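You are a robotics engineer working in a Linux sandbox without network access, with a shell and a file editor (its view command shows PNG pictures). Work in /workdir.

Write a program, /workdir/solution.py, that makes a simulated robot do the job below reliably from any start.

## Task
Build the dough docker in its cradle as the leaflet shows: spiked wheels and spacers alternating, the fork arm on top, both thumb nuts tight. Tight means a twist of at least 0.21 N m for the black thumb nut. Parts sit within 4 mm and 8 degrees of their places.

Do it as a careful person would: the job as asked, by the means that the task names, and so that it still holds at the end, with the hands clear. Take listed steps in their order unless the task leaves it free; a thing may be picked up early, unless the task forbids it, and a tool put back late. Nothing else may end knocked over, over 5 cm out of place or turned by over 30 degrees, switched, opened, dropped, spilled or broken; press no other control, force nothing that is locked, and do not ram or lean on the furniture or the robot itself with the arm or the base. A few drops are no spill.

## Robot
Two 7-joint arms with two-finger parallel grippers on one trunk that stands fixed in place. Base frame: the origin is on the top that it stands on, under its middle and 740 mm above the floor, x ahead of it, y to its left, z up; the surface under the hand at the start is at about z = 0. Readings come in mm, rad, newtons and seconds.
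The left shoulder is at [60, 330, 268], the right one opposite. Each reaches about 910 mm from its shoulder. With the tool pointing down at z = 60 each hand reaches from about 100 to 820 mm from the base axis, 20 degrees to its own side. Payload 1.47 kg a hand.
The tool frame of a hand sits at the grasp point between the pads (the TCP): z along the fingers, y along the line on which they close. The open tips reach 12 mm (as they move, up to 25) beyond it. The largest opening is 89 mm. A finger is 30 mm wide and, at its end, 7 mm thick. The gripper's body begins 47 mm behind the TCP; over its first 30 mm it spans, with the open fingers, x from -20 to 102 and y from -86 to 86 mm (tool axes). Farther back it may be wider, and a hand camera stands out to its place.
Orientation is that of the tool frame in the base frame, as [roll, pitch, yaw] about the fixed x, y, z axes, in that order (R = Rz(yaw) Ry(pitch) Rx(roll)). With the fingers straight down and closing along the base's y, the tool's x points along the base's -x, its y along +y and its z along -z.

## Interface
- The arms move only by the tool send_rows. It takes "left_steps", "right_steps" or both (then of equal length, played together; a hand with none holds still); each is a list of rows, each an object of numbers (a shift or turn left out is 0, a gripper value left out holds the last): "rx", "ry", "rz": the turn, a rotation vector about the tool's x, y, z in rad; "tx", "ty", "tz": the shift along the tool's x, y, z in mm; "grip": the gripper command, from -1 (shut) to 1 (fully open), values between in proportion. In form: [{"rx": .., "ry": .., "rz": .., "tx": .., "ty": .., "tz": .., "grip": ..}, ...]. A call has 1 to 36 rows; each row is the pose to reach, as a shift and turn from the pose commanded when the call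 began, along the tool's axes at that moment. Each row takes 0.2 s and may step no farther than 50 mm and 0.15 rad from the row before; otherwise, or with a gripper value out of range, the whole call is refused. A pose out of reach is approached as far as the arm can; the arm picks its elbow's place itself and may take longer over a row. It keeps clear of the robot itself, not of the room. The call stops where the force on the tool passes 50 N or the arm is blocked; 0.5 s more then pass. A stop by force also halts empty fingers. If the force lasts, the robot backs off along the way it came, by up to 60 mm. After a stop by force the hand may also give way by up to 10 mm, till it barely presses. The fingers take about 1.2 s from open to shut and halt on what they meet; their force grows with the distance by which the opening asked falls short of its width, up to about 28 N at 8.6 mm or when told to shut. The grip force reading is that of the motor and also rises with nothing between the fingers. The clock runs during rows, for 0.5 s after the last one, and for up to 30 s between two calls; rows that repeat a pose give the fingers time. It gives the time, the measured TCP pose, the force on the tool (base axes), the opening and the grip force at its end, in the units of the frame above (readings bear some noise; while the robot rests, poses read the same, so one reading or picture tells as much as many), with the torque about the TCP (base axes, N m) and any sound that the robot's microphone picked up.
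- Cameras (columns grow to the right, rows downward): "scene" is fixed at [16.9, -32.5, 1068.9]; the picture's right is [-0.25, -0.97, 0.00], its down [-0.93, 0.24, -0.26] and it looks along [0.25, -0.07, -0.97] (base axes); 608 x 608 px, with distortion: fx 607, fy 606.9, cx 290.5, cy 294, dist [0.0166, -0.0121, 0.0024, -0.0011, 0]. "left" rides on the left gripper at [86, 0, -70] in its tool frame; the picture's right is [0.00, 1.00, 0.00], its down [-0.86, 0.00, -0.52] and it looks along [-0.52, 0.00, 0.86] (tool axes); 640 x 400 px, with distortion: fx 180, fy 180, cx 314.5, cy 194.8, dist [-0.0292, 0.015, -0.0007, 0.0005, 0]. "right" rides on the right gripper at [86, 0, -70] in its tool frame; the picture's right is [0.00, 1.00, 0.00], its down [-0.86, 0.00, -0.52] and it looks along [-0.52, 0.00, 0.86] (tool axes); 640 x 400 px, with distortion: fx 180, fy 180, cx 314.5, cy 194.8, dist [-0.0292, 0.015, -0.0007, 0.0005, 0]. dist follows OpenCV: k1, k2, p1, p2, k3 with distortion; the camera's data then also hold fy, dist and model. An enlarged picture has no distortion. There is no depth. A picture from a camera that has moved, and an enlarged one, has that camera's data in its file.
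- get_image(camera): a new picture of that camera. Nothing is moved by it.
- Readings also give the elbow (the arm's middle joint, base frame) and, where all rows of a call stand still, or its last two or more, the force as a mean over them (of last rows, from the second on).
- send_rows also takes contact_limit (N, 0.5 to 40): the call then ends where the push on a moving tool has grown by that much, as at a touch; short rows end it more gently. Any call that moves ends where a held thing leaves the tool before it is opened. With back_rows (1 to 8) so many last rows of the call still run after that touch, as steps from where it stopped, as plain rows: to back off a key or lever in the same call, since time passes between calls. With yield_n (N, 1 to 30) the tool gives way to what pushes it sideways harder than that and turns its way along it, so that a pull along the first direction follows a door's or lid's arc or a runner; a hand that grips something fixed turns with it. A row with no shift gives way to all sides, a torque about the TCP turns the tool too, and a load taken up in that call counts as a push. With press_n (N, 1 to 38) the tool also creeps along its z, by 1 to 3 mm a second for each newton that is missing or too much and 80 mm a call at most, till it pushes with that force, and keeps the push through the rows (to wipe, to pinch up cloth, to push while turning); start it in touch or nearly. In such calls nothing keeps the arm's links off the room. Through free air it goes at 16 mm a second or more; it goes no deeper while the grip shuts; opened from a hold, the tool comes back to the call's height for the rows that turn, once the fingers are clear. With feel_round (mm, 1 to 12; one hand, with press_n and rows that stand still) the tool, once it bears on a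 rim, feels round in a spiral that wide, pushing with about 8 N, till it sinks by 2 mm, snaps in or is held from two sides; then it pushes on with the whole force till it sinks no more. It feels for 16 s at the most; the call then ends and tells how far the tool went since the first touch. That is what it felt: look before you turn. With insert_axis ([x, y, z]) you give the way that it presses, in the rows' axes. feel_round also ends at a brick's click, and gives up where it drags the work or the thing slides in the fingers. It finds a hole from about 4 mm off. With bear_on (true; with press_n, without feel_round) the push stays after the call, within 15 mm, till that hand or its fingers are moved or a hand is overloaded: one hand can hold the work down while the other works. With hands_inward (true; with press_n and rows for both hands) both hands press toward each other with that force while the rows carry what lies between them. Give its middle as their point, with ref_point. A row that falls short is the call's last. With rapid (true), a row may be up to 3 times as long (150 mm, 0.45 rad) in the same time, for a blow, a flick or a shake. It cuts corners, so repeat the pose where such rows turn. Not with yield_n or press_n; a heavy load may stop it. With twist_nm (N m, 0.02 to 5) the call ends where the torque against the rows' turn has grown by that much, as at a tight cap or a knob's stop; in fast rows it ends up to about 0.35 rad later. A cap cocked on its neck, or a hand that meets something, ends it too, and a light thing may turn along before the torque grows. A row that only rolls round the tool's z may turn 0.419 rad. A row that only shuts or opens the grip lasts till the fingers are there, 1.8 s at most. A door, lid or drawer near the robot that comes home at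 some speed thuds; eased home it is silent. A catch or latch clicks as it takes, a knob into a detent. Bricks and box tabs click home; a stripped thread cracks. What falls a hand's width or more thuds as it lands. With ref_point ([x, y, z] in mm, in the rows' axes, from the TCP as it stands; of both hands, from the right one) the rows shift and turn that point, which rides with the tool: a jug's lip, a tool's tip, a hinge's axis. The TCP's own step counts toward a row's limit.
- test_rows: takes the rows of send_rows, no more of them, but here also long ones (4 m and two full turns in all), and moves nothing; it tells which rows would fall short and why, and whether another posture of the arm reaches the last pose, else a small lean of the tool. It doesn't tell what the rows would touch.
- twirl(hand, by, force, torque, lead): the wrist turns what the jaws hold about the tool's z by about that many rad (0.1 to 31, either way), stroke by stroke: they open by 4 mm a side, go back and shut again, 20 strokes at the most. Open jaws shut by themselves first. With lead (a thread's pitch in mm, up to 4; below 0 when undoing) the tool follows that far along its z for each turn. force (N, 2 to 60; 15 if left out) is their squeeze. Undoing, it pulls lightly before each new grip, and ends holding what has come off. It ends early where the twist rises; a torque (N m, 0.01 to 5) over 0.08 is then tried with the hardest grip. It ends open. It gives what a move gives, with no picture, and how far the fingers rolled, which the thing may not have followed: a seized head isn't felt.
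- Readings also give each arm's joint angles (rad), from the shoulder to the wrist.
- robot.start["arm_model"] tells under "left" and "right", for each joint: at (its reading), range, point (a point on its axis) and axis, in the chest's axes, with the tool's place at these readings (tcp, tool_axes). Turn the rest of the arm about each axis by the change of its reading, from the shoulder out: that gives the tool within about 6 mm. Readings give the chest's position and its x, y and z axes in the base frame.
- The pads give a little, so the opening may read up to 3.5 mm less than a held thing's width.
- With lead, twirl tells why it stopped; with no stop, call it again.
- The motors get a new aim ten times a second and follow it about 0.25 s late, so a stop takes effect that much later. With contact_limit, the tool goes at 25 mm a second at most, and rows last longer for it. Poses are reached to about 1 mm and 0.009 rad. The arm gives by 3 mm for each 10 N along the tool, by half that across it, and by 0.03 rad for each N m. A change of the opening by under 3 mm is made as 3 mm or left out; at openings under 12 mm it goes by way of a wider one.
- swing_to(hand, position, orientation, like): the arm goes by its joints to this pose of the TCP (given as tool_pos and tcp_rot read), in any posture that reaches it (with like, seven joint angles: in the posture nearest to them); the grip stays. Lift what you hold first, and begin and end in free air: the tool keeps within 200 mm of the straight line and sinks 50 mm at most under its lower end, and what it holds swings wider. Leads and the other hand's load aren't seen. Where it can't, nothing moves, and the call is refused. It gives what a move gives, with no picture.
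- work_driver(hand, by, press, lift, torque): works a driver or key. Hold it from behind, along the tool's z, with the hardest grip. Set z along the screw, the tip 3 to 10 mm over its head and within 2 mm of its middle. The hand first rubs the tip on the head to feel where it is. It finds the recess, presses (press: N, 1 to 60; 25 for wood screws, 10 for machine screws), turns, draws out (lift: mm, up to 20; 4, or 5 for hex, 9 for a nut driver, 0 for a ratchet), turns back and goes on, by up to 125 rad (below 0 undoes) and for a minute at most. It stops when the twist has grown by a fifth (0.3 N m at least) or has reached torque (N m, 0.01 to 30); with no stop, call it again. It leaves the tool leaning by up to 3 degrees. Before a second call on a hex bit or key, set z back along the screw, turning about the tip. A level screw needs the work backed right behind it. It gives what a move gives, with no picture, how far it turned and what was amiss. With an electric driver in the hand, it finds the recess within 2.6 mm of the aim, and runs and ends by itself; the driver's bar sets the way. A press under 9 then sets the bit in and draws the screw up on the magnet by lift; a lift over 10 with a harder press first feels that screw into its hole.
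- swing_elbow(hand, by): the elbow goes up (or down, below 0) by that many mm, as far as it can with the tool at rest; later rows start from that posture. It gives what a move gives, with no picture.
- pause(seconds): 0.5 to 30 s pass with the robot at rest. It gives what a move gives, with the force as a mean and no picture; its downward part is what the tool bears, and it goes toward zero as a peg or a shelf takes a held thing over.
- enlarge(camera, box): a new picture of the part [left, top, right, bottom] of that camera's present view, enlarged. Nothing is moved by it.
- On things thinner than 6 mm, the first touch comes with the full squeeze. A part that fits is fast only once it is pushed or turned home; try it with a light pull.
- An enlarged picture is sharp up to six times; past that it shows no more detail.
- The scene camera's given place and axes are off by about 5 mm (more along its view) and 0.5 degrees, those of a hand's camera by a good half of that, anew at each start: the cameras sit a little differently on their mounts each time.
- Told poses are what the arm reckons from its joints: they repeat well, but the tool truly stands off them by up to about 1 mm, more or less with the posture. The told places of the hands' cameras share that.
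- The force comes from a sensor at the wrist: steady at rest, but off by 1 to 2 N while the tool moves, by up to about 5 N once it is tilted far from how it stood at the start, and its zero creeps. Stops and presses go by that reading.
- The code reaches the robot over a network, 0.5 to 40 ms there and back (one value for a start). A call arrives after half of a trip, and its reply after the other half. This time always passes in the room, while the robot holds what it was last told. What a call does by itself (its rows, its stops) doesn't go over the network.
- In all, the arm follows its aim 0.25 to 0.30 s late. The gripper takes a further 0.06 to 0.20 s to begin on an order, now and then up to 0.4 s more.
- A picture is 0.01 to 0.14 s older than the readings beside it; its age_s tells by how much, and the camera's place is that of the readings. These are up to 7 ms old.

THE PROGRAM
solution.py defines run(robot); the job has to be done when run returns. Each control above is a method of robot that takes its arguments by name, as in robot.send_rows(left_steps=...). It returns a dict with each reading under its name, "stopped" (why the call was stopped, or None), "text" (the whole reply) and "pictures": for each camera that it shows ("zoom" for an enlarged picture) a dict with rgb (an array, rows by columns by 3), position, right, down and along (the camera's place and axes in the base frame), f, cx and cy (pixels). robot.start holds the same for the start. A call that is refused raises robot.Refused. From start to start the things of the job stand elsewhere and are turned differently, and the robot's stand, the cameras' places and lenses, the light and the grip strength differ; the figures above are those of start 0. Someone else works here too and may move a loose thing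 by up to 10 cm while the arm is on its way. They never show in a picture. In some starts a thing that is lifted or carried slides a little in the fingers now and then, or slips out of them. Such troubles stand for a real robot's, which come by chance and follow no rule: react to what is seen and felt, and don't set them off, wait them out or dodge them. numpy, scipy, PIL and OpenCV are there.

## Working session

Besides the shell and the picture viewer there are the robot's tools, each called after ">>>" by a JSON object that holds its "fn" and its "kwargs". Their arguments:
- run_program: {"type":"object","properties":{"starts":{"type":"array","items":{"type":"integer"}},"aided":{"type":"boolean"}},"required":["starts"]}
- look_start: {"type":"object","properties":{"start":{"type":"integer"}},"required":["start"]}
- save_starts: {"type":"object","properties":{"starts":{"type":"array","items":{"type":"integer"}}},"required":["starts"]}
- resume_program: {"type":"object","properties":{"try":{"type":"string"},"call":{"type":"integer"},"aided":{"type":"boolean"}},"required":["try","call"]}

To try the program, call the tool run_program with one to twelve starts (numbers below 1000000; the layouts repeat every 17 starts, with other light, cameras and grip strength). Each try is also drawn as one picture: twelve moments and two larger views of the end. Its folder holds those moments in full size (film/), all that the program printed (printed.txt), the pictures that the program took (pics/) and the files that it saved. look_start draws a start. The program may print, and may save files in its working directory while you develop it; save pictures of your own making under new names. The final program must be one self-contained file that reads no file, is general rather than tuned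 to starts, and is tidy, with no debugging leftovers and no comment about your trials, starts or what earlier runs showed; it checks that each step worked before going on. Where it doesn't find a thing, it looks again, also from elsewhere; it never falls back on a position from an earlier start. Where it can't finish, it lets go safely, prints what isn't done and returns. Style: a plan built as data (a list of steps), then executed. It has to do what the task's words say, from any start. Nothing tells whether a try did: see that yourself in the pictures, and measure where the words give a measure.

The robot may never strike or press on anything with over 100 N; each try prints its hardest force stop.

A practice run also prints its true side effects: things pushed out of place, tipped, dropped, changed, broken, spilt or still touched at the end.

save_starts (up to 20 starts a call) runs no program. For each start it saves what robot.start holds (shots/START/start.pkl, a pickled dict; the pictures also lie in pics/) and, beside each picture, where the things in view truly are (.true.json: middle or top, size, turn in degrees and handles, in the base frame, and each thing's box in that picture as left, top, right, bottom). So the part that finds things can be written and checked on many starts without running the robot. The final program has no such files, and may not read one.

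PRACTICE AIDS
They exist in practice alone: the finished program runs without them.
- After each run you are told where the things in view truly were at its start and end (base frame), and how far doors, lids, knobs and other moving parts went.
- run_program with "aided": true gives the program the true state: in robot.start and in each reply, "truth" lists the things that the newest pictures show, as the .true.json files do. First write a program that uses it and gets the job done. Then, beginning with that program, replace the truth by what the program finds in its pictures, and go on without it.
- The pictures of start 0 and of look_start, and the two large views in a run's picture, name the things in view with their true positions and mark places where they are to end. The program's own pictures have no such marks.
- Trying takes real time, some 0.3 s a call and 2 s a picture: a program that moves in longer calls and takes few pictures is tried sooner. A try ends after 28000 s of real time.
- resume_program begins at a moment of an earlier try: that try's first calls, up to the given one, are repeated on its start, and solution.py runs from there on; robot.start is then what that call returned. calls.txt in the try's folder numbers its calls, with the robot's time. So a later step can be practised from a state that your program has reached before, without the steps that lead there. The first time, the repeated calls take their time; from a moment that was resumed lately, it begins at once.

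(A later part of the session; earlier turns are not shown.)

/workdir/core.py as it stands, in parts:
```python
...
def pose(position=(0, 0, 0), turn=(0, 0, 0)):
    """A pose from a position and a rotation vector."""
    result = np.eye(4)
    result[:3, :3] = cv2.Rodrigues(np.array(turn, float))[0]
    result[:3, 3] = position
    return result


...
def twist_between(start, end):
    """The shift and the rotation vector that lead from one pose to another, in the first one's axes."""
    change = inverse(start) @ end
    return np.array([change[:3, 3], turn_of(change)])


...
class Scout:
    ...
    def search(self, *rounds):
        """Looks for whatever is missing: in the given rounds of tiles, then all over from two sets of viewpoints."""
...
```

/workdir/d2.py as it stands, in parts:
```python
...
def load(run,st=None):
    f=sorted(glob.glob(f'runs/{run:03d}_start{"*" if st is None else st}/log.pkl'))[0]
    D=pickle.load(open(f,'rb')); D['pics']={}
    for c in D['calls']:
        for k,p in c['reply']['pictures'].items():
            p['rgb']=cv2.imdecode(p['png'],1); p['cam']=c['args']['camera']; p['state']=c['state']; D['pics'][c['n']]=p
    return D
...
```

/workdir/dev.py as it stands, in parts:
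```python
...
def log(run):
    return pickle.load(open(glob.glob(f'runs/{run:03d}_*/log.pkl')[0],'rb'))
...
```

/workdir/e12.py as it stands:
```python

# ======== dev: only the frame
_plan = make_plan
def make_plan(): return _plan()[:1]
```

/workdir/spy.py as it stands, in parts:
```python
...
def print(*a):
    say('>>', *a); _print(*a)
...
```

>>> {"fn": "run_program", "kwargs": {"starts": [131,108,123,125,12,2,51,127,126,120]}}

```text
start 131: the program ran to its end; ended at 485 s after 206 calls; force stops 0; side effects: none; picture: runs/039_start131/film.png
truly, at the start (base frame, mm): docker cradle middle [324.0, -185.0, 56.0], turned 177.0 degrees; docker frame middle [420.0, -465.0, 95.0], turned -90.0 degrees; spiked wheel middle [405.0, 20.0, 31.0], turned -90.0 degrees; spacer middle [388.0, -314.0, 19.0], turned -99.0 degrees; spiked wheel middle [405.0, 108.0, 31.0], turned -90.0 degrees; spacer middle [289.0, -426.0, 19.0], turned 47.0 degrees; spiked wheel middle [405.0, 196.0, 31.0], turned -90.0 degrees; spacer middle [309.0, -541.0, 19.0], turned 11.0 degrees; spiked wheel middle [315.0, 20.0, 31.0], turned -90.0 degrees; spacer middle [193.0, -481.0, 19.0], turned -128.0 degrees; spiked wheel middle [315.0, 108.0, 31.0], turned -90.0 degrees; spacer middle [173.0, -379.0, 19.0], turned 54.0 degrees; spiked wheel middle [315.0, 196.0, 31.0], turned -90.0 degrees; spacer middle [214.0, -427.0, 19.0], turned -108.0 degrees; spiked wheel middle [225.0, 20.0, 31.0], turned -90.0 degrees; fork arm middle [361.0, -460.0, 29.0], turned -90.0 degrees
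truly, at the end (base frame, mm): docker cradle middle [324.0, -185.0, 56.0], turned 177.0 degrees; docker frame middle [304.0, -184.0, 100.0], turned 177.0 degrees; spiked wheel middle [405.0, 20.0, 31.0], turned -90.0 degrees; spacer middle [388.0, -314.0, 19.0], turned -99.0 degrees; spiked wheel middle [405.0, 108.0, 31.0], turned -90.0 degrees; spacer middle [289.0, -426.0, 19.0], turned 47.0 degrees; spiked wheel middle [405.0, 196.0, 31.0], turned -90.0 degrees; spacer middle [309.0, -541.0, 19.0], turned 11.0 degrees; spiked wheel middle [315.0, 20.0, 31.0], turned -90.0 degrees; spacer middle [193.0, -481.0, 19.0], turned -128.0 degrees; spiked wheel middle [315.0, 108.0, 31.0], turned -90.0 degrees; spacer middle [173.0, -379.0, 19.0], turned 54.0 degrees; spiked wheel middle [315.0, 196.0, 31.0], turned -90.0 degrees; spacer middle [214.0, -427.0, 19.0], turned -108.0 degrees; spiked wheel middle [225.0, 20.0, 31.0], turned -90.0 degrees; fork arm middle [361.0, -460.0, 29.0], turned -90.0 degrees
Trouble with the frame in the cradle: the right arm cannot follow a straight line there.
Trouble with the frame in the cradle: the frame could not be fitted the way it was held.
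The dough docker is built.

start 108: the program ran to its end; ended at 368 s after 167 calls; force stops 0; side effects: none; picture: runs/039_start108/film.png
truly, at the start (base frame, mm): docker cradle middle [352.0, -287.0, 56.0], turned 77.0 degrees; docker frame middle [420.0, -565.0, 95.0], turned -90.0 degrees; spiked wheel middle [405.0, -80.0, 31.0], turned -90.0 degrees; spacer middle [464.0, -414.0, 19.0], turned -42.0 degrees; spiked wheel middle [405.0, 8.0, 31.0], turned -90.0 degrees; spacer middle [291.0, -642.0, 19.0], turned 127.0 degrees; spiked wheel middle [405.0, 96.0, 31.0], turned -90.0 degrees; spacer middle [279.0, -536.0, 19.0], turned -77.0 degrees; spiked wheel middle [315.0, -80.0, 31.0], turned -90.0 degrees; spacer middle [164.0, -495.0, 19.0], turned -153.0 degrees; spiked wheel middle [315.0, 8.0, 31.0], turned -90.0 degrees; spacer middle [192.0, -424.0, 19.0], turned 158.0 degrees; spiked wheel middle [315.0, 96.0, 31.0], turned -90.0 degrees; spacer middle [257.0, -490.0, 19.0], turned 118.0 degrees; spiked wheel middle [225.0, -80.0, 31.0], turned -90.0 degrees; fork arm middle [361.0, -560.0, 29.0], turned -90.0 degrees
truly, at the end (base frame, mm): docker cradle middle [352.0, -287.0, 56.0], turned 77.0 degrees; docker frame middle [356.0, -267.0, 100.0], turned 76.0 degrees; spiked wheel middle [405.0, -80.0, 31.0], turned -90.0 degrees; spacer middle [464.0, -414.0, 19.0], turned -42.0 degrees; spiked wheel middle [405.0, 8.0, 31.0], turned -90.0 degrees; spacer middle [291.0, -642.0, 19.0], turned 127.0 degrees; spiked wheel middle [405.0, 96.0, 31.0], turned -90.0 degrees; spacer middle [279.0, -536.0, 19.0], turned -77.0 degrees; spiked wheel middle [315.0, -80.0, 31.0], turned -90.0 degrees; spacer middle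 [164.0, -495.0, 19.0], turned -153.0 degrees; spiked wheel middle [315.0, 8.0, 31.0], turned -90.0 degrees; spacer middle [192.0, -424.0, 19.0], turned 158.0 degrees; spiked wheel middle [315.0, 96.0, 31.0], turned -90.0 degrees; spacer middle [257.0, -490.0, 19.0], turned 118.0 degrees; spiked wheel middle [225.0, -80.0, 31.0], turned -90.0 degrees; fork arm middle [361.0, -560.0, 29.0], turned -90.0 degrees
Trouble with the frame in the cradle: the right hand fell short of its aim.
The dough docker is built.

start 123: the program ran to its end; ended at 398 s after 175 calls; force stops 0; side effects: none; picture: runs/039_start123/film.png
truly, at the start (base frame, mm): docker cradle middle [340.0, -153.0, 56.0], turned -54.0 degrees; docker frame middle [420.0, -465.0, 95.0], turned -90.0 degrees; spiked wheel middle [405.0, 20.0, 31.0], turned -90.0 degrees; spacer middle [284.0, -371.0, 19.0], turned -112.0 degrees; spiked wheel middle [405.0, 108.0, 31.0], turned -90.0 degrees; spacer middle [303.0, -574.0, 19.0], turned 8.0 degrees; spiked wheel middle [405.0, 196.0, 31.0], turned -90.0 degrees; spacer middle [300.0, -494.0, 19.0], turned -90.0 degrees; spiked wheel middle [315.0, 20.0, 31.0], turned -90.0 degrees; spacer middle [196.0, -406.0, 19.0], turned -137.0 degrees; spiked wheel middle [315.0, 108.0, 31.0], turned -90.0 degrees; spacer middle [156.0, -528.0, 19.0], turned -121.0 degrees; spiked wheel middle [315.0, 196.0, 31.0], turned -90.0 degrees; spacer middle [229.0, -547.0, 19.0], turned 8.0 degrees; spiked wheel middle [225.0, 20.0, 31.0], turned -90.0 degrees; fork arm middle [361.0, -460.0, 29.0], turned -90.0 degrees
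truly, at the end (base frame, mm): docker cradle middle [340.0, -153.0, 56.0], turned -54.0 degrees; docker frame middle [351.0, -169.0, 100.0], turned -54.0 degrees; spiked wheel middle [405.0, 20.0, 31.0], turned -90.0 degrees; spacer middle [284.0, -371.0, 19.0], turned -112.0 degrees; spiked wheel middle [405.0, 108.0, 31.0], turned -90.0 degrees; spacer middle [303.0, -574.0, 19.0], turned 8.0 degrees; spiked wheel middle [405.0, 196.0, 31.0], turned -90.0 degrees; spacer middle [300.0, -494.0, 19.0], turned -90.0 degrees; spiked wheel middle [315.0, 20.0, 31.0], turned -90.0 degrees; spacer middle [196.0, -406.0, 19.0], turned -137.0 degrees; spiked wheel middle [315.0, 108.0, 31.0], turned -90.0 degrees; spacer middle [156.0, -528.0, 19.0], turned -121.0 degrees; spiked wheel middle [315.0, 196.0, 31.0], turned -90.0 degrees; spacer middle [229.0, -547.0, 19.0], turned 8.0 degrees; spiked wheel middle [225.0, 20.0, 31.0], turned -90.0 degrees; fork arm middle [361.0, -460.0, 29.0], turned -90.0 degrees
The dough docker is built.

start 125: the program ran to its end; ended at 316 s after 142 calls; force stops 0; side effects: none; picture: runs/039_start125/film.png
truly, at the start (base frame, mm): docker cradle middle [352.0, -287.0, 56.0], turned 77.0 degrees; docker frame middle [420.0, -565.0, 95.0], turned -90.0 degrees; spiked wheel middle [405.0, -80.0, 31.0], turned -90.0 degrees; spacer middle [464.0, -414.0, 19.0], turned -42.0 degrees; spiked wheel middle [405.0, 8.0, 31.0], turned -90.0 degrees; spacer middle [291.0, -642.0, 19.0], turned 127.0 degrees; spiked wheel middle [405.0, 96.0, 31.0], turned -90.0 degrees; spacer middle [279.0, -536.0, 19.0], turned -77.0 degrees; spiked wheel middle [315.0, -80.0, 31.0], turned -90.0 degrees; spacer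 middle [164.0, -495.0, 19.0], turned -153.0 degrees; spiked wheel middle [315.0, 8.0, 31.0], turned -90.0 degrees; spacer middle [192.0, -424.0, 19.0], turned 158.0 degrees; spiked wheel middle [315.0, 96.0, 31.0], turned -90.0 degrees; spacer middle [257.0, -490.0, 19.0], turned 118.0 degrees; spiked wheel middle [225.0, -80.0, 31.0], turned -90.0 degrees; fork arm middle [361.0, -560.0, 29.0], turned -90.0 degrees
truly, at the end (base frame, mm): docker cradle middle [352.0, -287.0, 56.0], turned 77.0 degrees; docker frame middle [357.0, -268.0, 100.0], turned 77.0 degrees; spiked wheel middle [405.0, -80.0, 31.0], turned -90.0 degrees; spacer middle [464.0, -414.0, 19.0], turned -42.0 degrees; spiked wheel middle [405.0, 8.0, 31.0], turned -90.0 degrees; spacer middle [291.0, -642.0, 19.0], turned 127.0 degrees; spiked wheel middle [405.0, 96.0, 31.0], turned -90.0 degrees; spacer middle [279.0, -536.0, 19.0], turned -77.0 degrees; spiked wheel middle [315.0, -80.0, 31.0], turned -90.0 degrees; spacer middle [164.0, -495.0, 19.0], turned -153.0 degrees; spiked wheel middle [315.0, 8.0, 31.0], turned -90.0 degrees; spacer middle [192.0, -424.0, 19.0], turned 158.0 degrees; spiked wheel middle [315.0, 96.0, 31.0], turned -90.0 degrees; spacer middle [257.0, -490.0, 19.0], turned 118.0 degrees; spiked wheel middle [225.0, -80.0, 31.0], turned -90.0 degrees; fork arm middle [361.0, -560.0, 29.0], turned -90.0 degrees
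The dough docker is built.

start 12: the program ran to its end; ended at 472 s after 222 calls; force stops 0; side effects: none; picture: runs/039_start12/film.png
truly, at the start (base frame, mm): docker cradle middle [324.0, -185.0, 56.0], turned 177.0 degrees; docker frame middle [420.0, -465.0, 95.0], turned -90.0 degrees; spiked wheel middle [405.0, 20.0, 31.0], turned -90.0 degrees; spacer middle [388.0, -314.0, 19.0], turned -99.0 degrees; spiked wheel middle [405.0, 108.0, 31.0], turned -90.0 degrees; spacer middle [289.0, -426.0, 19.0], turned 47.0 degrees; spiked wheel middle [405.0, 196.0, 31.0], turned -90.0 degrees; spacer middle [309.0, -541.0, 19.0], turned 11.0 degrees; spiked wheel middle [315.0, 20.0, 31.0], turned -90.0 degrees; spacer middle [193.0, -481.0, 19.0], turned -128.0 degrees; spiked wheel middle [315.0, 108.0, 31.0], turned -90.0 degrees; spacer middle [173.0, -379.0, 19.0], turned 54.0 degrees; spiked wheel middle [315.0, 196.0, 31.0], turned -90.0 degrees; spacer middle [214.0, -427.0, 19.0], turned -108.0 degrees; spiked wheel middle [225.0, 20.0, 31.0], turned -90.0 degrees; fork arm middle [361.0, -460.0, 29.0], turned -90.0 degrees
truly, at the end (base frame, mm): docker cradle middle [324.0, -185.0, 56.0], turned 177.0 degrees; docker frame middle [305.0, -184.0, 100.0], turned 177.0 degrees; spiked wheel middle [405.0, 20.0, 31.0], turned -90.0 degrees; spacer middle [388.0, -314.0, 19.0], turned -99.0 degrees; spiked wheel middle [405.0, 108.0, 31.0], turned -90.0 degrees; spacer middle [289.0, -426.0, 19.0], turned 47.0 degrees; spiked wheel middle [405.0, 196.0, 31.0], turned -90.0 degrees; spacer middle [309.0, -541.0, 19.0], turned 11.0 degrees; spiked wheel middle [315.0, 20.0, 31.0], turned -90.0 degrees; spacer middle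 [193.0, -481.0, 19.0], turned -128.0 degrees; spiked wheel middle [315.0, 108.0, 31.0], turned -90.0 degrees; spacer middle [173.0, -379.0, 19.0], turned 54.0 degrees; spiked wheel middle [315.0, 196.0, 31.0], turned -90.0 degrees; spacer middle [214.0, -427.0, 19.0], turned -108.0 degrees; spiked wheel middle [225.0, 20.0, 31.0], turned -90.0 degrees; fork arm middle [361.0, -460.0, 29.0], turned -90.0 degrees
Trouble with the frame in the cradle: the right hand fell short of its aim.
The dough docker is built.

start 2: the program ran to its end; ended at 335 s after 145 calls; force stops 0; side effects: none; picture: runs/039_start2/film.png
truly, at the start (base frame, mm): docker cradle middle [338.0, -102.0, 56.0], turned -113.0 degrees; docker frame middle [470.0, -365.0, 95.0], turned -90.0 degrees; spiked wheel middle [455.0, 120.0, 31.0], turned -90.0 degrees; spacer middle [488.0, -24.0, 19.0], turned 39.0 degrees; spiked wheel middle [455.0, 208.0, 31.0], turned -90.0 degrees; spacer middle [347.0, -434.0, 19.0], turned 180.0 degrees; spiked wheel middle [455.0, 296.0, 31.0], turned -90.0 degrees; spacer middle [325.0, -323.0, 19.0], turned -31.0 degrees; spiked wheel middle [365.0, 120.0, 31.0], turned -90.0 degrees; spacer middle [222.0, -339.0, 19.0], turned 160.0 degrees; spiked wheel middle [365.0, 208.0, 31.0], turned -90.0 degrees; spacer middle [247.0, -456.0, 19.0], turned -166.0 degrees; spiked wheel middle [365.0, 296.0, 31.0], turned -90.0 degrees; spacer middle [276.0, -290.0, 19.0], turned 78.0 degrees; spiked wheel middle [275.0, 120.0, 31.0], turned -90.0 degrees; fork arm middle [411.0, -360.0, 29.0], turned -90.0 degrees
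truly, at the end (base frame, mm): docker cradle middle [338.0, -102.0, 56.0], turned -113.0 degrees; docker frame middle [330.0, -119.0, 100.0], turned -113.0 degrees; spiked wheel middle [455.0, 120.0, 31.0], turned -90.0 degrees; spacer middle [488.0, -24.0, 19.0], turned 39.0 degrees; spiked wheel middle [455.0, 208.0, 31.0], turned -90.0 degrees; spacer middle [347.0, -434.0, 19.0], turned 180.0 degrees; spiked wheel middle [455.0, 296.0, 31.0], turned -90.0 degrees; spacer middle [325.0, -323.0, 19.0], turned -31.0 degrees; spiked wheel middle [365.0, 120.0, 31.0], turned -90.0 degrees; spacer middle [222.0, -339.0, 19.0], turned 160.0 degrees; spiked wheel middle [365.0, 208.0, 31.0], turned -90.0 degrees; spacer middle [247.0, -456.0, 19.0], turned -166.0 degrees; spiked wheel middle [365.0, 296.0, 31.0], turned -90.0 degrees; spacer middle [276.0, -290.0, 19.0], turned 78.0 degrees; spiked wheel middle [275.0, 120.0, 31.0], turned -90.0 degrees; fork arm middle [411.0, -360.0, 29.0], turned -90.0 degrees
The dough docker is built.

start 51: the program ran to its end; ended at 348 s after 143 calls; force stops 0; side effects: none; picture: runs/039_start51/film.png
truly, at the start (base frame, mm): docker cradle middle [329.0, -205.0, 56.0], turned 37.0 degrees; docker frame middle [420.0, -465.0, 95.0], turned -90.0 degrees; spiked wheel middle [405.0, 20.0, 31.0], turned -90.0 degrees; spacer middle [300.0, -370.0, 19.0], turned -90.0 degrees; spiked wheel middle [405.0, 108.0, 31.0], turned -90.0 degrees; spacer middle [272.0, -408.0, 19.0], turned 89.0 degrees; spiked wheel middle [405.0, 196.0, 31.0], turned -90.0 degrees; spacer middle [287.0, -549.0, 19.0], turned 31.0 degrees; spiked wheel middle [315.0, 20.0, 31.0], turned -90.0 degrees; spacer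 middle [213.0, -510.0, 19.0], turned -136.0 degrees; spiked wheel middle [315.0, 108.0, 31.0], turned -90.0 degrees; spacer middle [138.0, -402.0, 12.0], turned 156.0 degrees; spiked wheel middle [315.0, 196.0, 31.0], turned -90.0 degrees; spiked wheel middle [225.0, 20.0, 31.0], turned -90.0 degrees; fork arm middle [361.0, -460.0, 29.0], turned -90.0 degrees; black thumb nut middle [171.0, 242.0, 23.0], turned 172.0 degrees
truly, at the end (base frame, mm): docker cradle middle [329.0, -205.0, 56.0], turned 37.0 degrees; docker frame middle [345.0, -194.0, 100.0], turned 37.0 degrees; spiked wheel middle [405.0, 20.0, 31.0], turned -90.0 degrees; spacer middle [300.0, -370.0, 19.0], turned -90.0 degrees; spiked wheel middle [405.0, 108.0, 31.0], turned -90.0 degrees; spacer middle [272.0, -408.0, 19.0], turned 89.0 degrees; spiked wheel middle [405.0, 196.0, 31.0], turned -90.0 degrees; spacer middle [287.0, -549.0, 19.0], turned 31.0 degrees; spiked wheel middle [315.0, 20.0, 31.0], turned -90.0 degrees; spacer middle [213.0, -510.0, 19.0], turned -136.0 degrees; spiked wheel middle [315.0, 108.0, 31.0], turned -90.0 degrees; spacer middle [138.0, -402.0, 12.0], turned 156.0 degrees; spiked wheel middle [315.0, 196.0, 31.0], turned -90.0 degrees; spacer middle [115.0, -524.0, 5.0], turned -163.0 degrees; spiked wheel middle [225.0, 20.0, 31.0], turned -90.0 degrees; fork arm middle [361.0, -460.0, 29.0], turned -90.0 degrees
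The dough docker is built.

start 127: the program ran to its end; ended at 336 s after 149 calls; force stops 0; side effects: none; picture: runs/039_start127/film.png
truly, at the start (base frame, mm): docker cradle middle [305.0, -185.0, 56.0], turned -90.0 degrees; docker frame middle [420.0, -465.0, 95.0], turned -90.0 degrees; spiked wheel middle [405.0, 20.0, 31.0], turned -90.0 degrees; spacer middle [411.0, -139.0, 19.0], turned 94.0 degrees; spiked wheel middle [405.0, 108.0, 31.0], turned -90.0 degrees; spacer middle [300.0, -432.0, 19.0], turned -90.0 degrees; spiked wheel middle [405.0, 196.0, 31.0], turned -90.0 degrees; spacer middle [300.0, -494.0, 19.0], turned -90.0 degrees; spiked wheel middle [315.0, 20.0, 31.0], turned -90.0 degrees; spacer middle [180.0, -544.0, 19.0], turned -135.0 degrees; spiked wheel middle [315.0, 108.0, 31.0], turned -90.0 degrees; spacer middle [157.0, -402.0, 19.0], turned -154.0 degrees; spiked wheel middle [315.0, 196.0, 31.0], turned -90.0 degrees; spacer middle [250.0, -587.0, 19.0], turned -178.0 degrees; spiked wheel middle [225.0, 20.0, 31.0], turned -90.0 degrees; fork arm middle [361.0, -460.0, 29.0], turned -90.0 degrees
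truly, at the end (base frame, mm): docker cradle middle [305.0, -185.0, 56.0], turned -90.0 degrees; docker frame middle [305.0, -204.0, 100.0], turned -90.0 degrees; spiked wheel middle [405.0, 20.0, 31.0], turned -90.0 degrees; spacer middle [411.0, -139.0, 19.0], turned 94.0 degrees; spiked wheel middle [405.0, 108.0, 31.0], turned -90.0 degrees; spacer middle [300.0, -432.0, 19.0], turned -90.0 degrees; spiked wheel middle [405.0, 196.0, 31.0], turned -90.0 degrees; spacer middle [300.0, -494.0, 19.0], turned -90.0 degrees; spiked wheel middle [315.0, 20.0, 31.0], turned -90.0 degrees; spacer middle [180.0, -544.0, 19.0], turned -135.0 degrees; spiked wheel middle [315.0, 108.0, 31.0], turned -90.0 degrees; spacer middle [157.0, -402.0, 19.0], turned -154.0 degrees; spiked wheel middle [315.0, 196.0, 31.0], turned -90.0 degrees; spacer middle [250.0, -587.0, 19.0], turned -178.0 degrees; spiked wheel middle [225.0, 20.0, 31.0], turned -90.0 degrees; fork arm middle [361.0, -460.0, 29.0], turned -90.0 degrees
The dough docker is built.

start 126: the program ran to its end; ended at 348 s after 145 calls; force stops 0; side effects: none; picture: runs/039_start126/film.png
truly, at the start (base frame, mm): docker cradle middle [419.0, -220.0, 56.0], turned 19.0 degrees; docker frame middle [470.0, -465.0, 95.0], turned -90.0 degrees; spiked wheel middle [455.0, 20.0, 31.0], turned -90.0 degrees; spacer middle [350.0, -370.0, 19.0], turned -90.0 degrees; spiked wheel middle [455.0, 108.0, 31.0], turned -90.0 degrees; spacer middle [350.0, -432.0, 19.0], turned -90.0 degrees; spiked wheel middle [455.0, 196.0, 31.0], turned -90.0 degrees; spacer middle [339.0, -546.0, 19.0], turned 26.0 degrees; spiked wheel middle [365.0, 20.0, 31.0], turned -90.0 degrees; spacer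 middle [239.0, -537.0, 19.0], turned 44.0 degrees; spiked wheel middle [365.0, 108.0, 31.0], turned -90.0 degrees; spacer middle [290.0, -470.0, 19.0], turned -148.0 degrees; spiked wheel middle [365.0, 196.0, 31.0], turned -90.0 degrees; spacer middle [217.0, -478.0, 19.0], turned -166.0 degrees; spiked wheel middle [275.0, 20.0, 31.0], turned -90.0 degrees; fork arm middle [411.0, -460.0, 29.0], turned -90.0 degrees
truly, at the end (base frame, mm): docker cradle middle [419.0, -220.0, 56.0], turned 19.0 degrees; docker frame middle [438.0, -214.0, 100.0], turned 20.0 degrees; spiked wheel middle [455.0, 20.0, 31.0], turned -90.0 degrees; spacer middle [350.0, -370.0, 19.0], turned -90.0 degrees; spiked wheel middle [455.0, 108.0, 31.0], turned -90.0 degrees; spacer middle [350.0, -432.0, 19.0], turned -90.0 degrees; spiked wheel middle [455.0, 196.0, 31.0], turned -90.0 degrees; spacer middle [339.0, -546.0, 19.0], turned 26.0 degrees; spiked wheel middle [365.0, 20.0, 31.0], turned -90.0 degrees; spacer middle [239.0, -537.0, 19.0], turned 44.0 degrees; spiked wheel middle [365.0, 108.0, 31.0], turned -90.0 degrees; spacer middle [290.0, -470.0, 19.0], turned -148.0 degrees; spiked wheel middle [365.0, 196.0, 31.0], turned -90.0 degrees; spacer middle [217.0, -478.0, 19.0], turned -166.0 degrees; spiked wheel middle [275.0, 20.0, 31.0], turned -90.0 degrees; fork arm middle [411.0, -460.0, 29.0], turned -90.0 degrees
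The dough docker is built.

start 120: the program ran to its end; ended at 377 s after 149 calls; force stops 0; side effects: none; picture: runs/039_start120/film.png
truly, at the start (base frame, mm): docker cradle middle [482.0, -241.0, 54.0], turned 176.0 degrees; docker frame middle [470.0, -465.0, 95.0], turned -90.0 degrees; spiked wheel middle [455.0, 20.0, 31.0], turned -90.0 degrees; spacer middle [324.0, -375.0, 19.0], turned -18.0 degrees; spiked wheel middle [455.0, 108.0, 31.0], turned -90.0 degrees; spacer middle [350.0, -432.0, 19.0], turned -90.0 degrees; spiked wheel middle [455.0, 196.0, 31.0], turned -90.0 degrees; spacer middle [380.0, -589.0, 19.0], turned 57.0 degrees; spiked wheel middle [365.0, 20.0, 31.0], turned -90.0 degrees; spacer middle [258.0, -556.0, 19.0], turned -68.0 degrees; spiked wheel middle [365.0, 108.0, 31.0], turned -90.0 degrees; spacer middle [180.0, -331.0, 5.0], turned 135.0 degrees; spiked wheel middle [365.0, 196.0, 31.0], turned -90.0 degrees; spacer middle [201.0, -474.0, 19.0], turned -96.0 degrees; spiked wheel middle [275.0, 20.0, 31.0], turned -90.0 degrees; fork arm middle [411.0, -460.0, 29.0], turned -90.0 degrees
truly, at the end (base frame, mm): docker cradle middle [482.0, -241.0, 54.0], turned 176.0 degrees; docker frame middle [464.0, -239.0, 99.0], turned 176.0 degrees; spiked wheel middle [455.0, 20.0, 31.0], turned -90.0 degrees; spacer middle [324.0, -375.0, 19.0], turned -18.0 degrees; spiked wheel middle [455.0, 108.0, 31.0], turned -90.0 degrees; spacer middle [350.0, -432.0, 19.0], turned -90.0 degrees; spiked wheel middle [455.0, 196.0, 31.0], turned -90.0 degrees; spacer middle [380.0, -589.0, 19.0], turned 57.0 degrees; spiked wheel middle [365.0, 20.0, 31.0], turned -90.0 degrees; spacer middle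 [258.0, -556.0, 19.0], turned -68.0 degrees; spiked wheel middle [365.0, 108.0, 31.0], turned -90.0 degrees; spacer middle [180.0, -331.0, 5.0], turned 135.0 degrees; spiked wheel middle [365.0, 196.0, 31.0], turned -90.0 degrees; spacer middle [201.0, -474.0, 19.0], turned -96.0 degrees; spiked wheel middle [275.0, 20.0, 31.0], turned -90.0 degrees; fork arm middle [411.0, -460.0, 29.0], turned -90.0 degrees
The dough docker is built.
```

```bash
cd /workdir; for d in runs/039_*; do echo "== ${d#runs/}"; awk '/PICK .* frame/{p=1} p{print} /CHECK frame/{exit}' $d/trace.txt | grep -E "^foot|>>" | cut -c1-70 | tr -s ' ' | head -8; done; awk '/PICK .* frame/{p=1} p{print}' runs/039_start108/trace.txt | grep -v "enlarge" | sed -n 17,36p | cut -c1-150
```

```text
== 039_start108
foot [-44.63 0.27 2.28 45.22 0.12 7.32] -0.2
foot [-44.72 1.09 9.36 45.27 1.22 10.26] 0.6
>> Trouble with the frame in the cradle: the right hand fell short of 
foot [-44.45 -0.12 0.92 45.55 0.49 1.09] -0.2
== 039_start12
foot [-44.48 -0.62 9.65 45.4 -0.45 14.4 ] -0.2
foot [-45.73 0.19 3.67 44.27 0.06 4.34] 0.6
>> Trouble with the frame in the cradle: the right hand fell short of 
foot [-45.9 0.03 -0.43 44.06 -0.06 2.07] -0.2
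== 039_start120
foot [-45.18 -0.38 0.83 44.81 -0.39 0.52] -0.2
== 039_start123
foot [-44.94 0.27 0.68 45.06 0.82 0.55] -0.2
== 039_start125
foot [-45.87 -0.61 0.05 44.13 -0.54 -0.2 ] -0.2
== 039_start126
foot [-45.57 -0.36 0.61 44.43 -0.34 0.96] -0.2
== 039_start127
foot [-45.03 -0.8 0.34 44.96 -0.31 -0.4 ] -0.2
== 039_start131
>> Trouble with the frame in the cradle: the right arm cannot follow a
>> Trouble with the frame in the cradle: the frame could not be fitted
foot [-46.22 -0.03 1.2 43.77 -0.34 0.73] -0.2
== 039_start2
foot [-45.07 -0.06 0.64 44.93 0.09 0.47] -0.2
== 039_start51
foot [-45.65 -0.13 0.67 44.34 -0.19 0.87] -0.2
#130 313s send_ r {'contact_limit': 7.0} [359.2, -253.6, 133.3] F [-0.3, 0.2, -4.4] M [0.05, -0.04, 0.04] w 26.9 28.1
follow cradle 0.89 [ 342.86 -321.91   22.48] by [-0.01  0.28 -0.08] [ 0.16 -0.03 -0.13]
held 0.84 [-35.24   0.61  81.53] by [ 0.11  0.75 -0.01] [ 0.05  0.11 -0.33]
#132 316s send_ r {'contact_limit': 4.0} [358.8, -258.9, 134.7] F [-0.3, 0.0, -4.3] M [0.05, -0.03, 0.04] w 26.9 27.6
#133 318s send_ r {'contact_limit': 4.0} [358.3, -258.3, 125.5] F [-0.3, 0.1, -4.1] M [0.06, -0.03, 0.03] w 26.9 27.7
#134 319s send_ r {'contact_limit': 4.0} [358.6, -262.8, 126.2] F [0.0, 2.6, -3.2] M [0.2, -0.04, -0.02] w 26.9 27.6
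#135 320s send_ r {'contact_limit': 4.0} [358.8, -260.0, 123.0] F [0.3, 3.2, -3.7] M [0.3, -0.05, -0.03] w 26.9 27.8 stopped in row 5 (right hand): th
#136 322s send_ r {'contact_limit': 4.0} [359.4, -258.0, 118.6] F [-0.4, 1.8, -4.7] M [0.22, -0.05, 0.02] w 26.9 27.9 stopped in row 4 (right hand): t
follow cradle 0.88 [ 343.13 -322.13   22.24] by [ 0.27 -0.22 -0.24] [-0.17 -0.03  0.02]
held 0.85 [-35.8    0.79  81.69] by [-0.56  0.18  0.16] [-0.02 -0.34 -0.19]
foot [-44.63   0.27   2.28  45.22   0.12   7.32] -0.2
#138 323s send_ r {'contact_limit': 7.0} [359.7, -253.0, 132.8] F [-0.2, -0.1, -4.4] M [0.07, -0.02, 0.02] w 26.9 28.1
follow cradle 0.86 [ 342.99 -321.86   22.06] by [-0.14  0.27 -0.18] [ 0.14 -0.05 -0.  ]
held 0.87 [-36.68   0.41  81.06] by [-0.88 -0.38 -0.63] [-0.07 -0.63  0.33]
#140 326s send_ r {'contact_limit': 4.0} [358.3, -257.4, 135.2] F [-0.3, -0.2, -4.4] M [0.07, -0.04, 0.02] w 26.9 28.3
#141 328s send_ r {'contact_limit': 4.0} [358.4, -258.1, 126.7] F [-0.9, 0.5, -1.4] M [-0.21, 0.14, -0.04] w 26.9 27.9
#142 329s send_ r {'contact_limit': 4.0} [357.4, -258.9, 126.5] F [0.7, 0.5, -1.5] M [-0.11, 0.03, 0.08] w 26.9 28.0 stopped in row 3 (right hand): th
#143 331s send_ r {'contact_limit': 4.0} [358.6, -254.8, 121.6] F [0.5, 2.8, -3.3] M [0.25, -0.05, -0.01] w 26.9 27.1 stopped in row 7 (right hand): t
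#144 332s send_ r {'contact_limit': 4.0} [359.4, -253.8, 120.2] F [-0.1, 0.9, -2.9] M [0.02, 0.01, 0.01] w 26.9 27.8 stopped in row 3 (right hand): th
follow cradle 0.83 [ 342.99 -322.26   21.94] by [-0.   -0.4  -0.11] [-0.06  0.13  0.05]
```

```bash
cd /workdir && cat > t50.py <<'EOF'
# commanded vs told pose: which rule gives the commanded pose after a stop?
from d2 import *
import sys
def told(s,h): return pose(s[h+'_tool_pos'],Rotation.from_euler('xyz',s[h+'_tcp_rot']).as_rotvec())
def P(r): return pose([r.get(k,0) for k in('tx','ty','tz')],[r.get(k,0) for k in('rx','ry','rz')])
run,st,a,b=map(int,sys.argv[1:5]); D=pickle.load(open(f'runs/{run:03d}_start{st}/log.pkl','rb')); C=[c for c in D['calls'] if a<=c['n']<=b and c['call']=='send_rows']
for rule in ('mine','row rot','told rot'):
    aim=told(C[0]['state'],'right')
    for c in C[1:]:
        rows=c['args']['right_steps']; T=told(c['state'],'right'); why=c['reply']['stopped']
        if not why:
            aim=aim@P(rows[-1]); tw=twist_between(aim,T); print(rule,c['n'],'res',tw[0],tw[1]*1000)
        else:
            k=int(re.search(r'row (\d+)',why)[1]); end=aim@P(rows[-1]); way=end[:3,3]-aim[:3,3]; share=(T[:3,3]-aim[:3,3])@way/(way@way)
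            new=aim@pose(*twist_between(aim,end)*share)
            if rule=='mine': print('   stop',c['n'],'row',k,'of',len(rows),'share %.2f'%share,'rot share %.2f'%(twist_between(aim,T)[1,1]/(twist_between(aim,end)[1,1]+1e-9)),why[95:190])
            if rule=='row rot': new[:3,:3]=(aim@P(rows[k-1]))[:3,:3]
            if rule=='told rot': new[:3,:3]=T[:3,:3]
            aim=new
EOF
python3 t50.py 39 108 133 148 | cut -c1-170; grep -B12 "cannot follow" runs/039_start131/trace.txt | grep -v enlarge | cut -c1-130 | tail -7;  awk '/PICK .* frame/{p=1} p{print}' runs/039_start12/trace.txt | grep -v "enlarge" | sed -n 17,37p | grep "^#\|foot" | cut -c1-150
```

```text
mine 134 res [-0.53 -1.29 -1.08] [-2.93 -5.01  1.73]
   stop 135 row 5 of 10 share 0.29 rot share 0.28 nded pose now lies on the row's line, as far along as the tool got
   stop 136 row 4 of 10 share 0.25 rot share 0.31 nded pose now lies on the row's line, as far along as the tool got
mine 138 res [-0.27 -0.36  0.04] [-0.74 18.11  5.08]
mine 140 res [-0.57 -0.76 -0.81] [-2.21 17.02  4.41]
mine 141 res [ 0.5  -1.04 -1.36] [-6.74 26.01  3.64]
   stop 142 row 3 of 3 share 0.15 rot share 24027468.93 nded pose now lies on the row's line, as far along as the tool got
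   stop 143 row 7 of 10 share 0.40 rot share 0.68 nded pose now lies on the row's line, as far along as the tool got
   stop 144 row 3 of 8 share 0.09 rot share 0.72 nded pose now lies on the row's line, as far along as the tool got
mine 146 res [-2.54 -0.84 -1.94] [-5.08 35.18  2.22]
mine 148 res [-3.07 -1.65 -1.89] [-6.61 41.66  5.83]
row rot 134 res [-0.53 -1.29 -1.08] [-2.93 -5.01  1.73]
row rot 138 res [ 0.16 -0.36  0.08] [ -0.89 -14.07   5.16]
row rot 140 res [-0.15 -0.76 -0.64] [ -2.12 -15.16   4.44]
row rot 141 res [ 0.68 -1.04 -1.31] [-6.64 -6.17  3.6 ]
row rot 146 res [-1.69 -0.84 -1.86] [ -5.5  -44.16   2.42]
row rot 148 res [-2.3  -1.64 -1.51] [ -6.54 -37.68   5.85]
told rot 134 res [-0.53 -1.29 -1.08] [-2.93 -5.01  1.73]
told rot 138 res [-0.19 -0.26  0.06] [ 5.1  13.65 -0.88]
told rot 140 res [-0.5  -0.7  -0.78] [ 3.09 12.61 -2.07]
told rot 141 res [ 0.54 -1.   -1.35] [-1.4  21.62 -2.82]
told rot 146 res [-2.15 -0.71 -1.95] [ 1.24 -2.54 -3.81]
told rot 148 res [-2.74 -1.55 -1.77] [-0.68  3.99 -0.89]
#163 389s send_ r {'contact_limit': 7.0} [292.8, -184.5, 137.2] F [-0.4, 0.2, -3.7] M [-0.01, 0.01, -0.01] w 26.8 27.8
follow cradle 0.86 [ 357.81 -186.64   22.11] by [ 0.32 -0.24 -0.13] [ 0.11  0.39 -0.16]
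held 0.74 [-22.65   2.94  89.92] by [0.28 0.37 0.07] [-0.1  -0.96 -0.26]
#165 391s send_ r {'contact_limit': 4.0} [296.2, -183.9, 138.9] F [-0.2, 0.7, -3.5] M [-0.1, 0.03, -0.03] w 26.8 27.8
#166 393s send_ r {'contact_limit': 4.0} [296.3, -184.2, 129.1] F [-0.5, 0.7, -3.8] M [-0.1, 0.01, -0.03] w 26.8 27.8
#167 394s send_ r {'contact_limit': 4.0} [301.6, -184.1, 129.9] F [-0.4, 0.4, -3.8] M [-0.06, -0.02, -0.03] w 26.8 27.7
>> Trouble with the frame in the cradle: the right arm cannot follow a straight line there.
#170 391s send_ r {'contact_limit': 7.0} [293.5, -185.1, 133.0] F [0.7, 0.3, -4.3] M [-0.01, 0.13, -0.02] w 27.0 28.2
#172 394s send_ r {'contact_limit': 4.0} [299.3, -183.6, 135.6] F [0.5, 0.2, -4.3] M [-0.01, 0.1, -0.01] w 27.0 28.4
#173 395s send_ r {'contact_limit': 4.0} [299.4, -183.9, 131.5] F [0.4, 0.5, -4.0] M [-0.05, 0.08, -0.02] w 27.0 27.5 stopped in row 5 (right hand): t
#174 396s send_ r {'contact_limit': 4.0} [301.7, -183.2, 130.1] F [0.3, 0.3, -3.8] M [-0.01, 0.06, -0.02] w 27.0 28.5 stopped in row 4 (right hand): t
#175 398s send_ r {'contact_limit': 4.0} [298.9, -184.0, 127.2] F [0.5, 0.6, -3.3] M [-0.09, 0.04, -0.05] w 27.0 27.8 stopped in row 4 (right hand): t
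#176 399s send_ r {'contact_limit': 4.0} [298.4, -183.7, 126.2] F [0.6, 0.1, -4.5] M [0.02, 0.12, -0.02] w 27.0 27.5 stopped in row 3 (right hand): th
foot [-44.48  -0.62   9.65  45.4   -0.45  14.4 ] -0.2
#178 400s send_ r {'contact_limit': 7.0} [294.3, -183.4, 134.1] F [0.9, 0.6, -4.1] M [-0.06, 0.18, -0.03] w 27.0 27.8
#180 403s send_ r {'contact_limit': 4.0} [298.3, -184.1, 136.3] F [0.5, 0.5, -4.3] M [-0.05, 0.1, -0.03] w 27.0 27.7
#181 404s send_ r {'contact_limit': 4.0} [298.4, -184.3, 126.4] F [0.7, 0.3, -4.1] M [-0.03, 0.13, -0.02] w 27.0 28.4
#182 406s send_ r {'contact_limit': 4.0} [300.6, -184.4, 126.3] F [0.5, 0.1, -4.2] M [-0.01, 0.11, -0.01] w 27.0 27.7 stopped in row 3 (right hand): t
#183 407s send_ r {'contact_limit': 4.0} [297.1, -183.9, 121.7] F [-1.0, 0.4, -3.7] M [-0.05, 0.23, -0.03] w 27.0 28.2 stopped in row 6 (right hand): 
#184 409s send_ r {'contact_limit': 4.0} [294.9, -184.5, 115.8] F [-0.9, 0.4, -4.6] M [-0.08, 0.22, -0.08] w 27.0 28.4 stopped in row 5 (right hand): 
```

```bash
cd /workdir && wc -l src/*.py && cat build.py ed.py e12.py
```

```text
   115 src/a_base.py
   100 src/b_shapes.py
   179 src/c_parts.py
   140 src/d_view.py
   245 src/e_fit.py
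   272 src/f_arm.py
   226 src/g_pilot.py
   185 src/h_scout.py
   479 src/i_fitter.py
    31 src/j_plan.py
  1972 total
import sys,glob,re
src=''.join(open(f).read() for f in sorted(glob.glob('src/*.py')))
open('core.py','w').write(src+'\ndef say(*a):\n    if VERBOSE: print(*a)\nVERBOSE=True\n')
args=sys.argv[1:]
if args==['final']:
    src=''.join(l for l in src.splitlines(True) if not re.match(r'\s*say\(',l))
else:
    src+=''.join('\n'+open(a).read() for a in args)+open('spy.py').read()
open('solution.py','w').write(src.rstrip()+'\n')
def sub(f,a,b,c=1):
    f=f if '/' in f else __import__('glob').glob(f'src/{f}_*.py')[0]
    s=open(f).read(); assert a in s,(f,a); open(f,'w').write(s.replace(a,b,c))
def block(f,a,b,new):
    import glob
    f=glob.glob(f'src/{f}_*.py')[0]; s=open(f).read(); i=s.index(a); j=s.index(b,i) if b else len(s); open(f,'w').write(s[:i]+new+s[j:])

# ======== dev: only the frame
_plan = make_plan
def make_plan(): return _plan()[:1]
```

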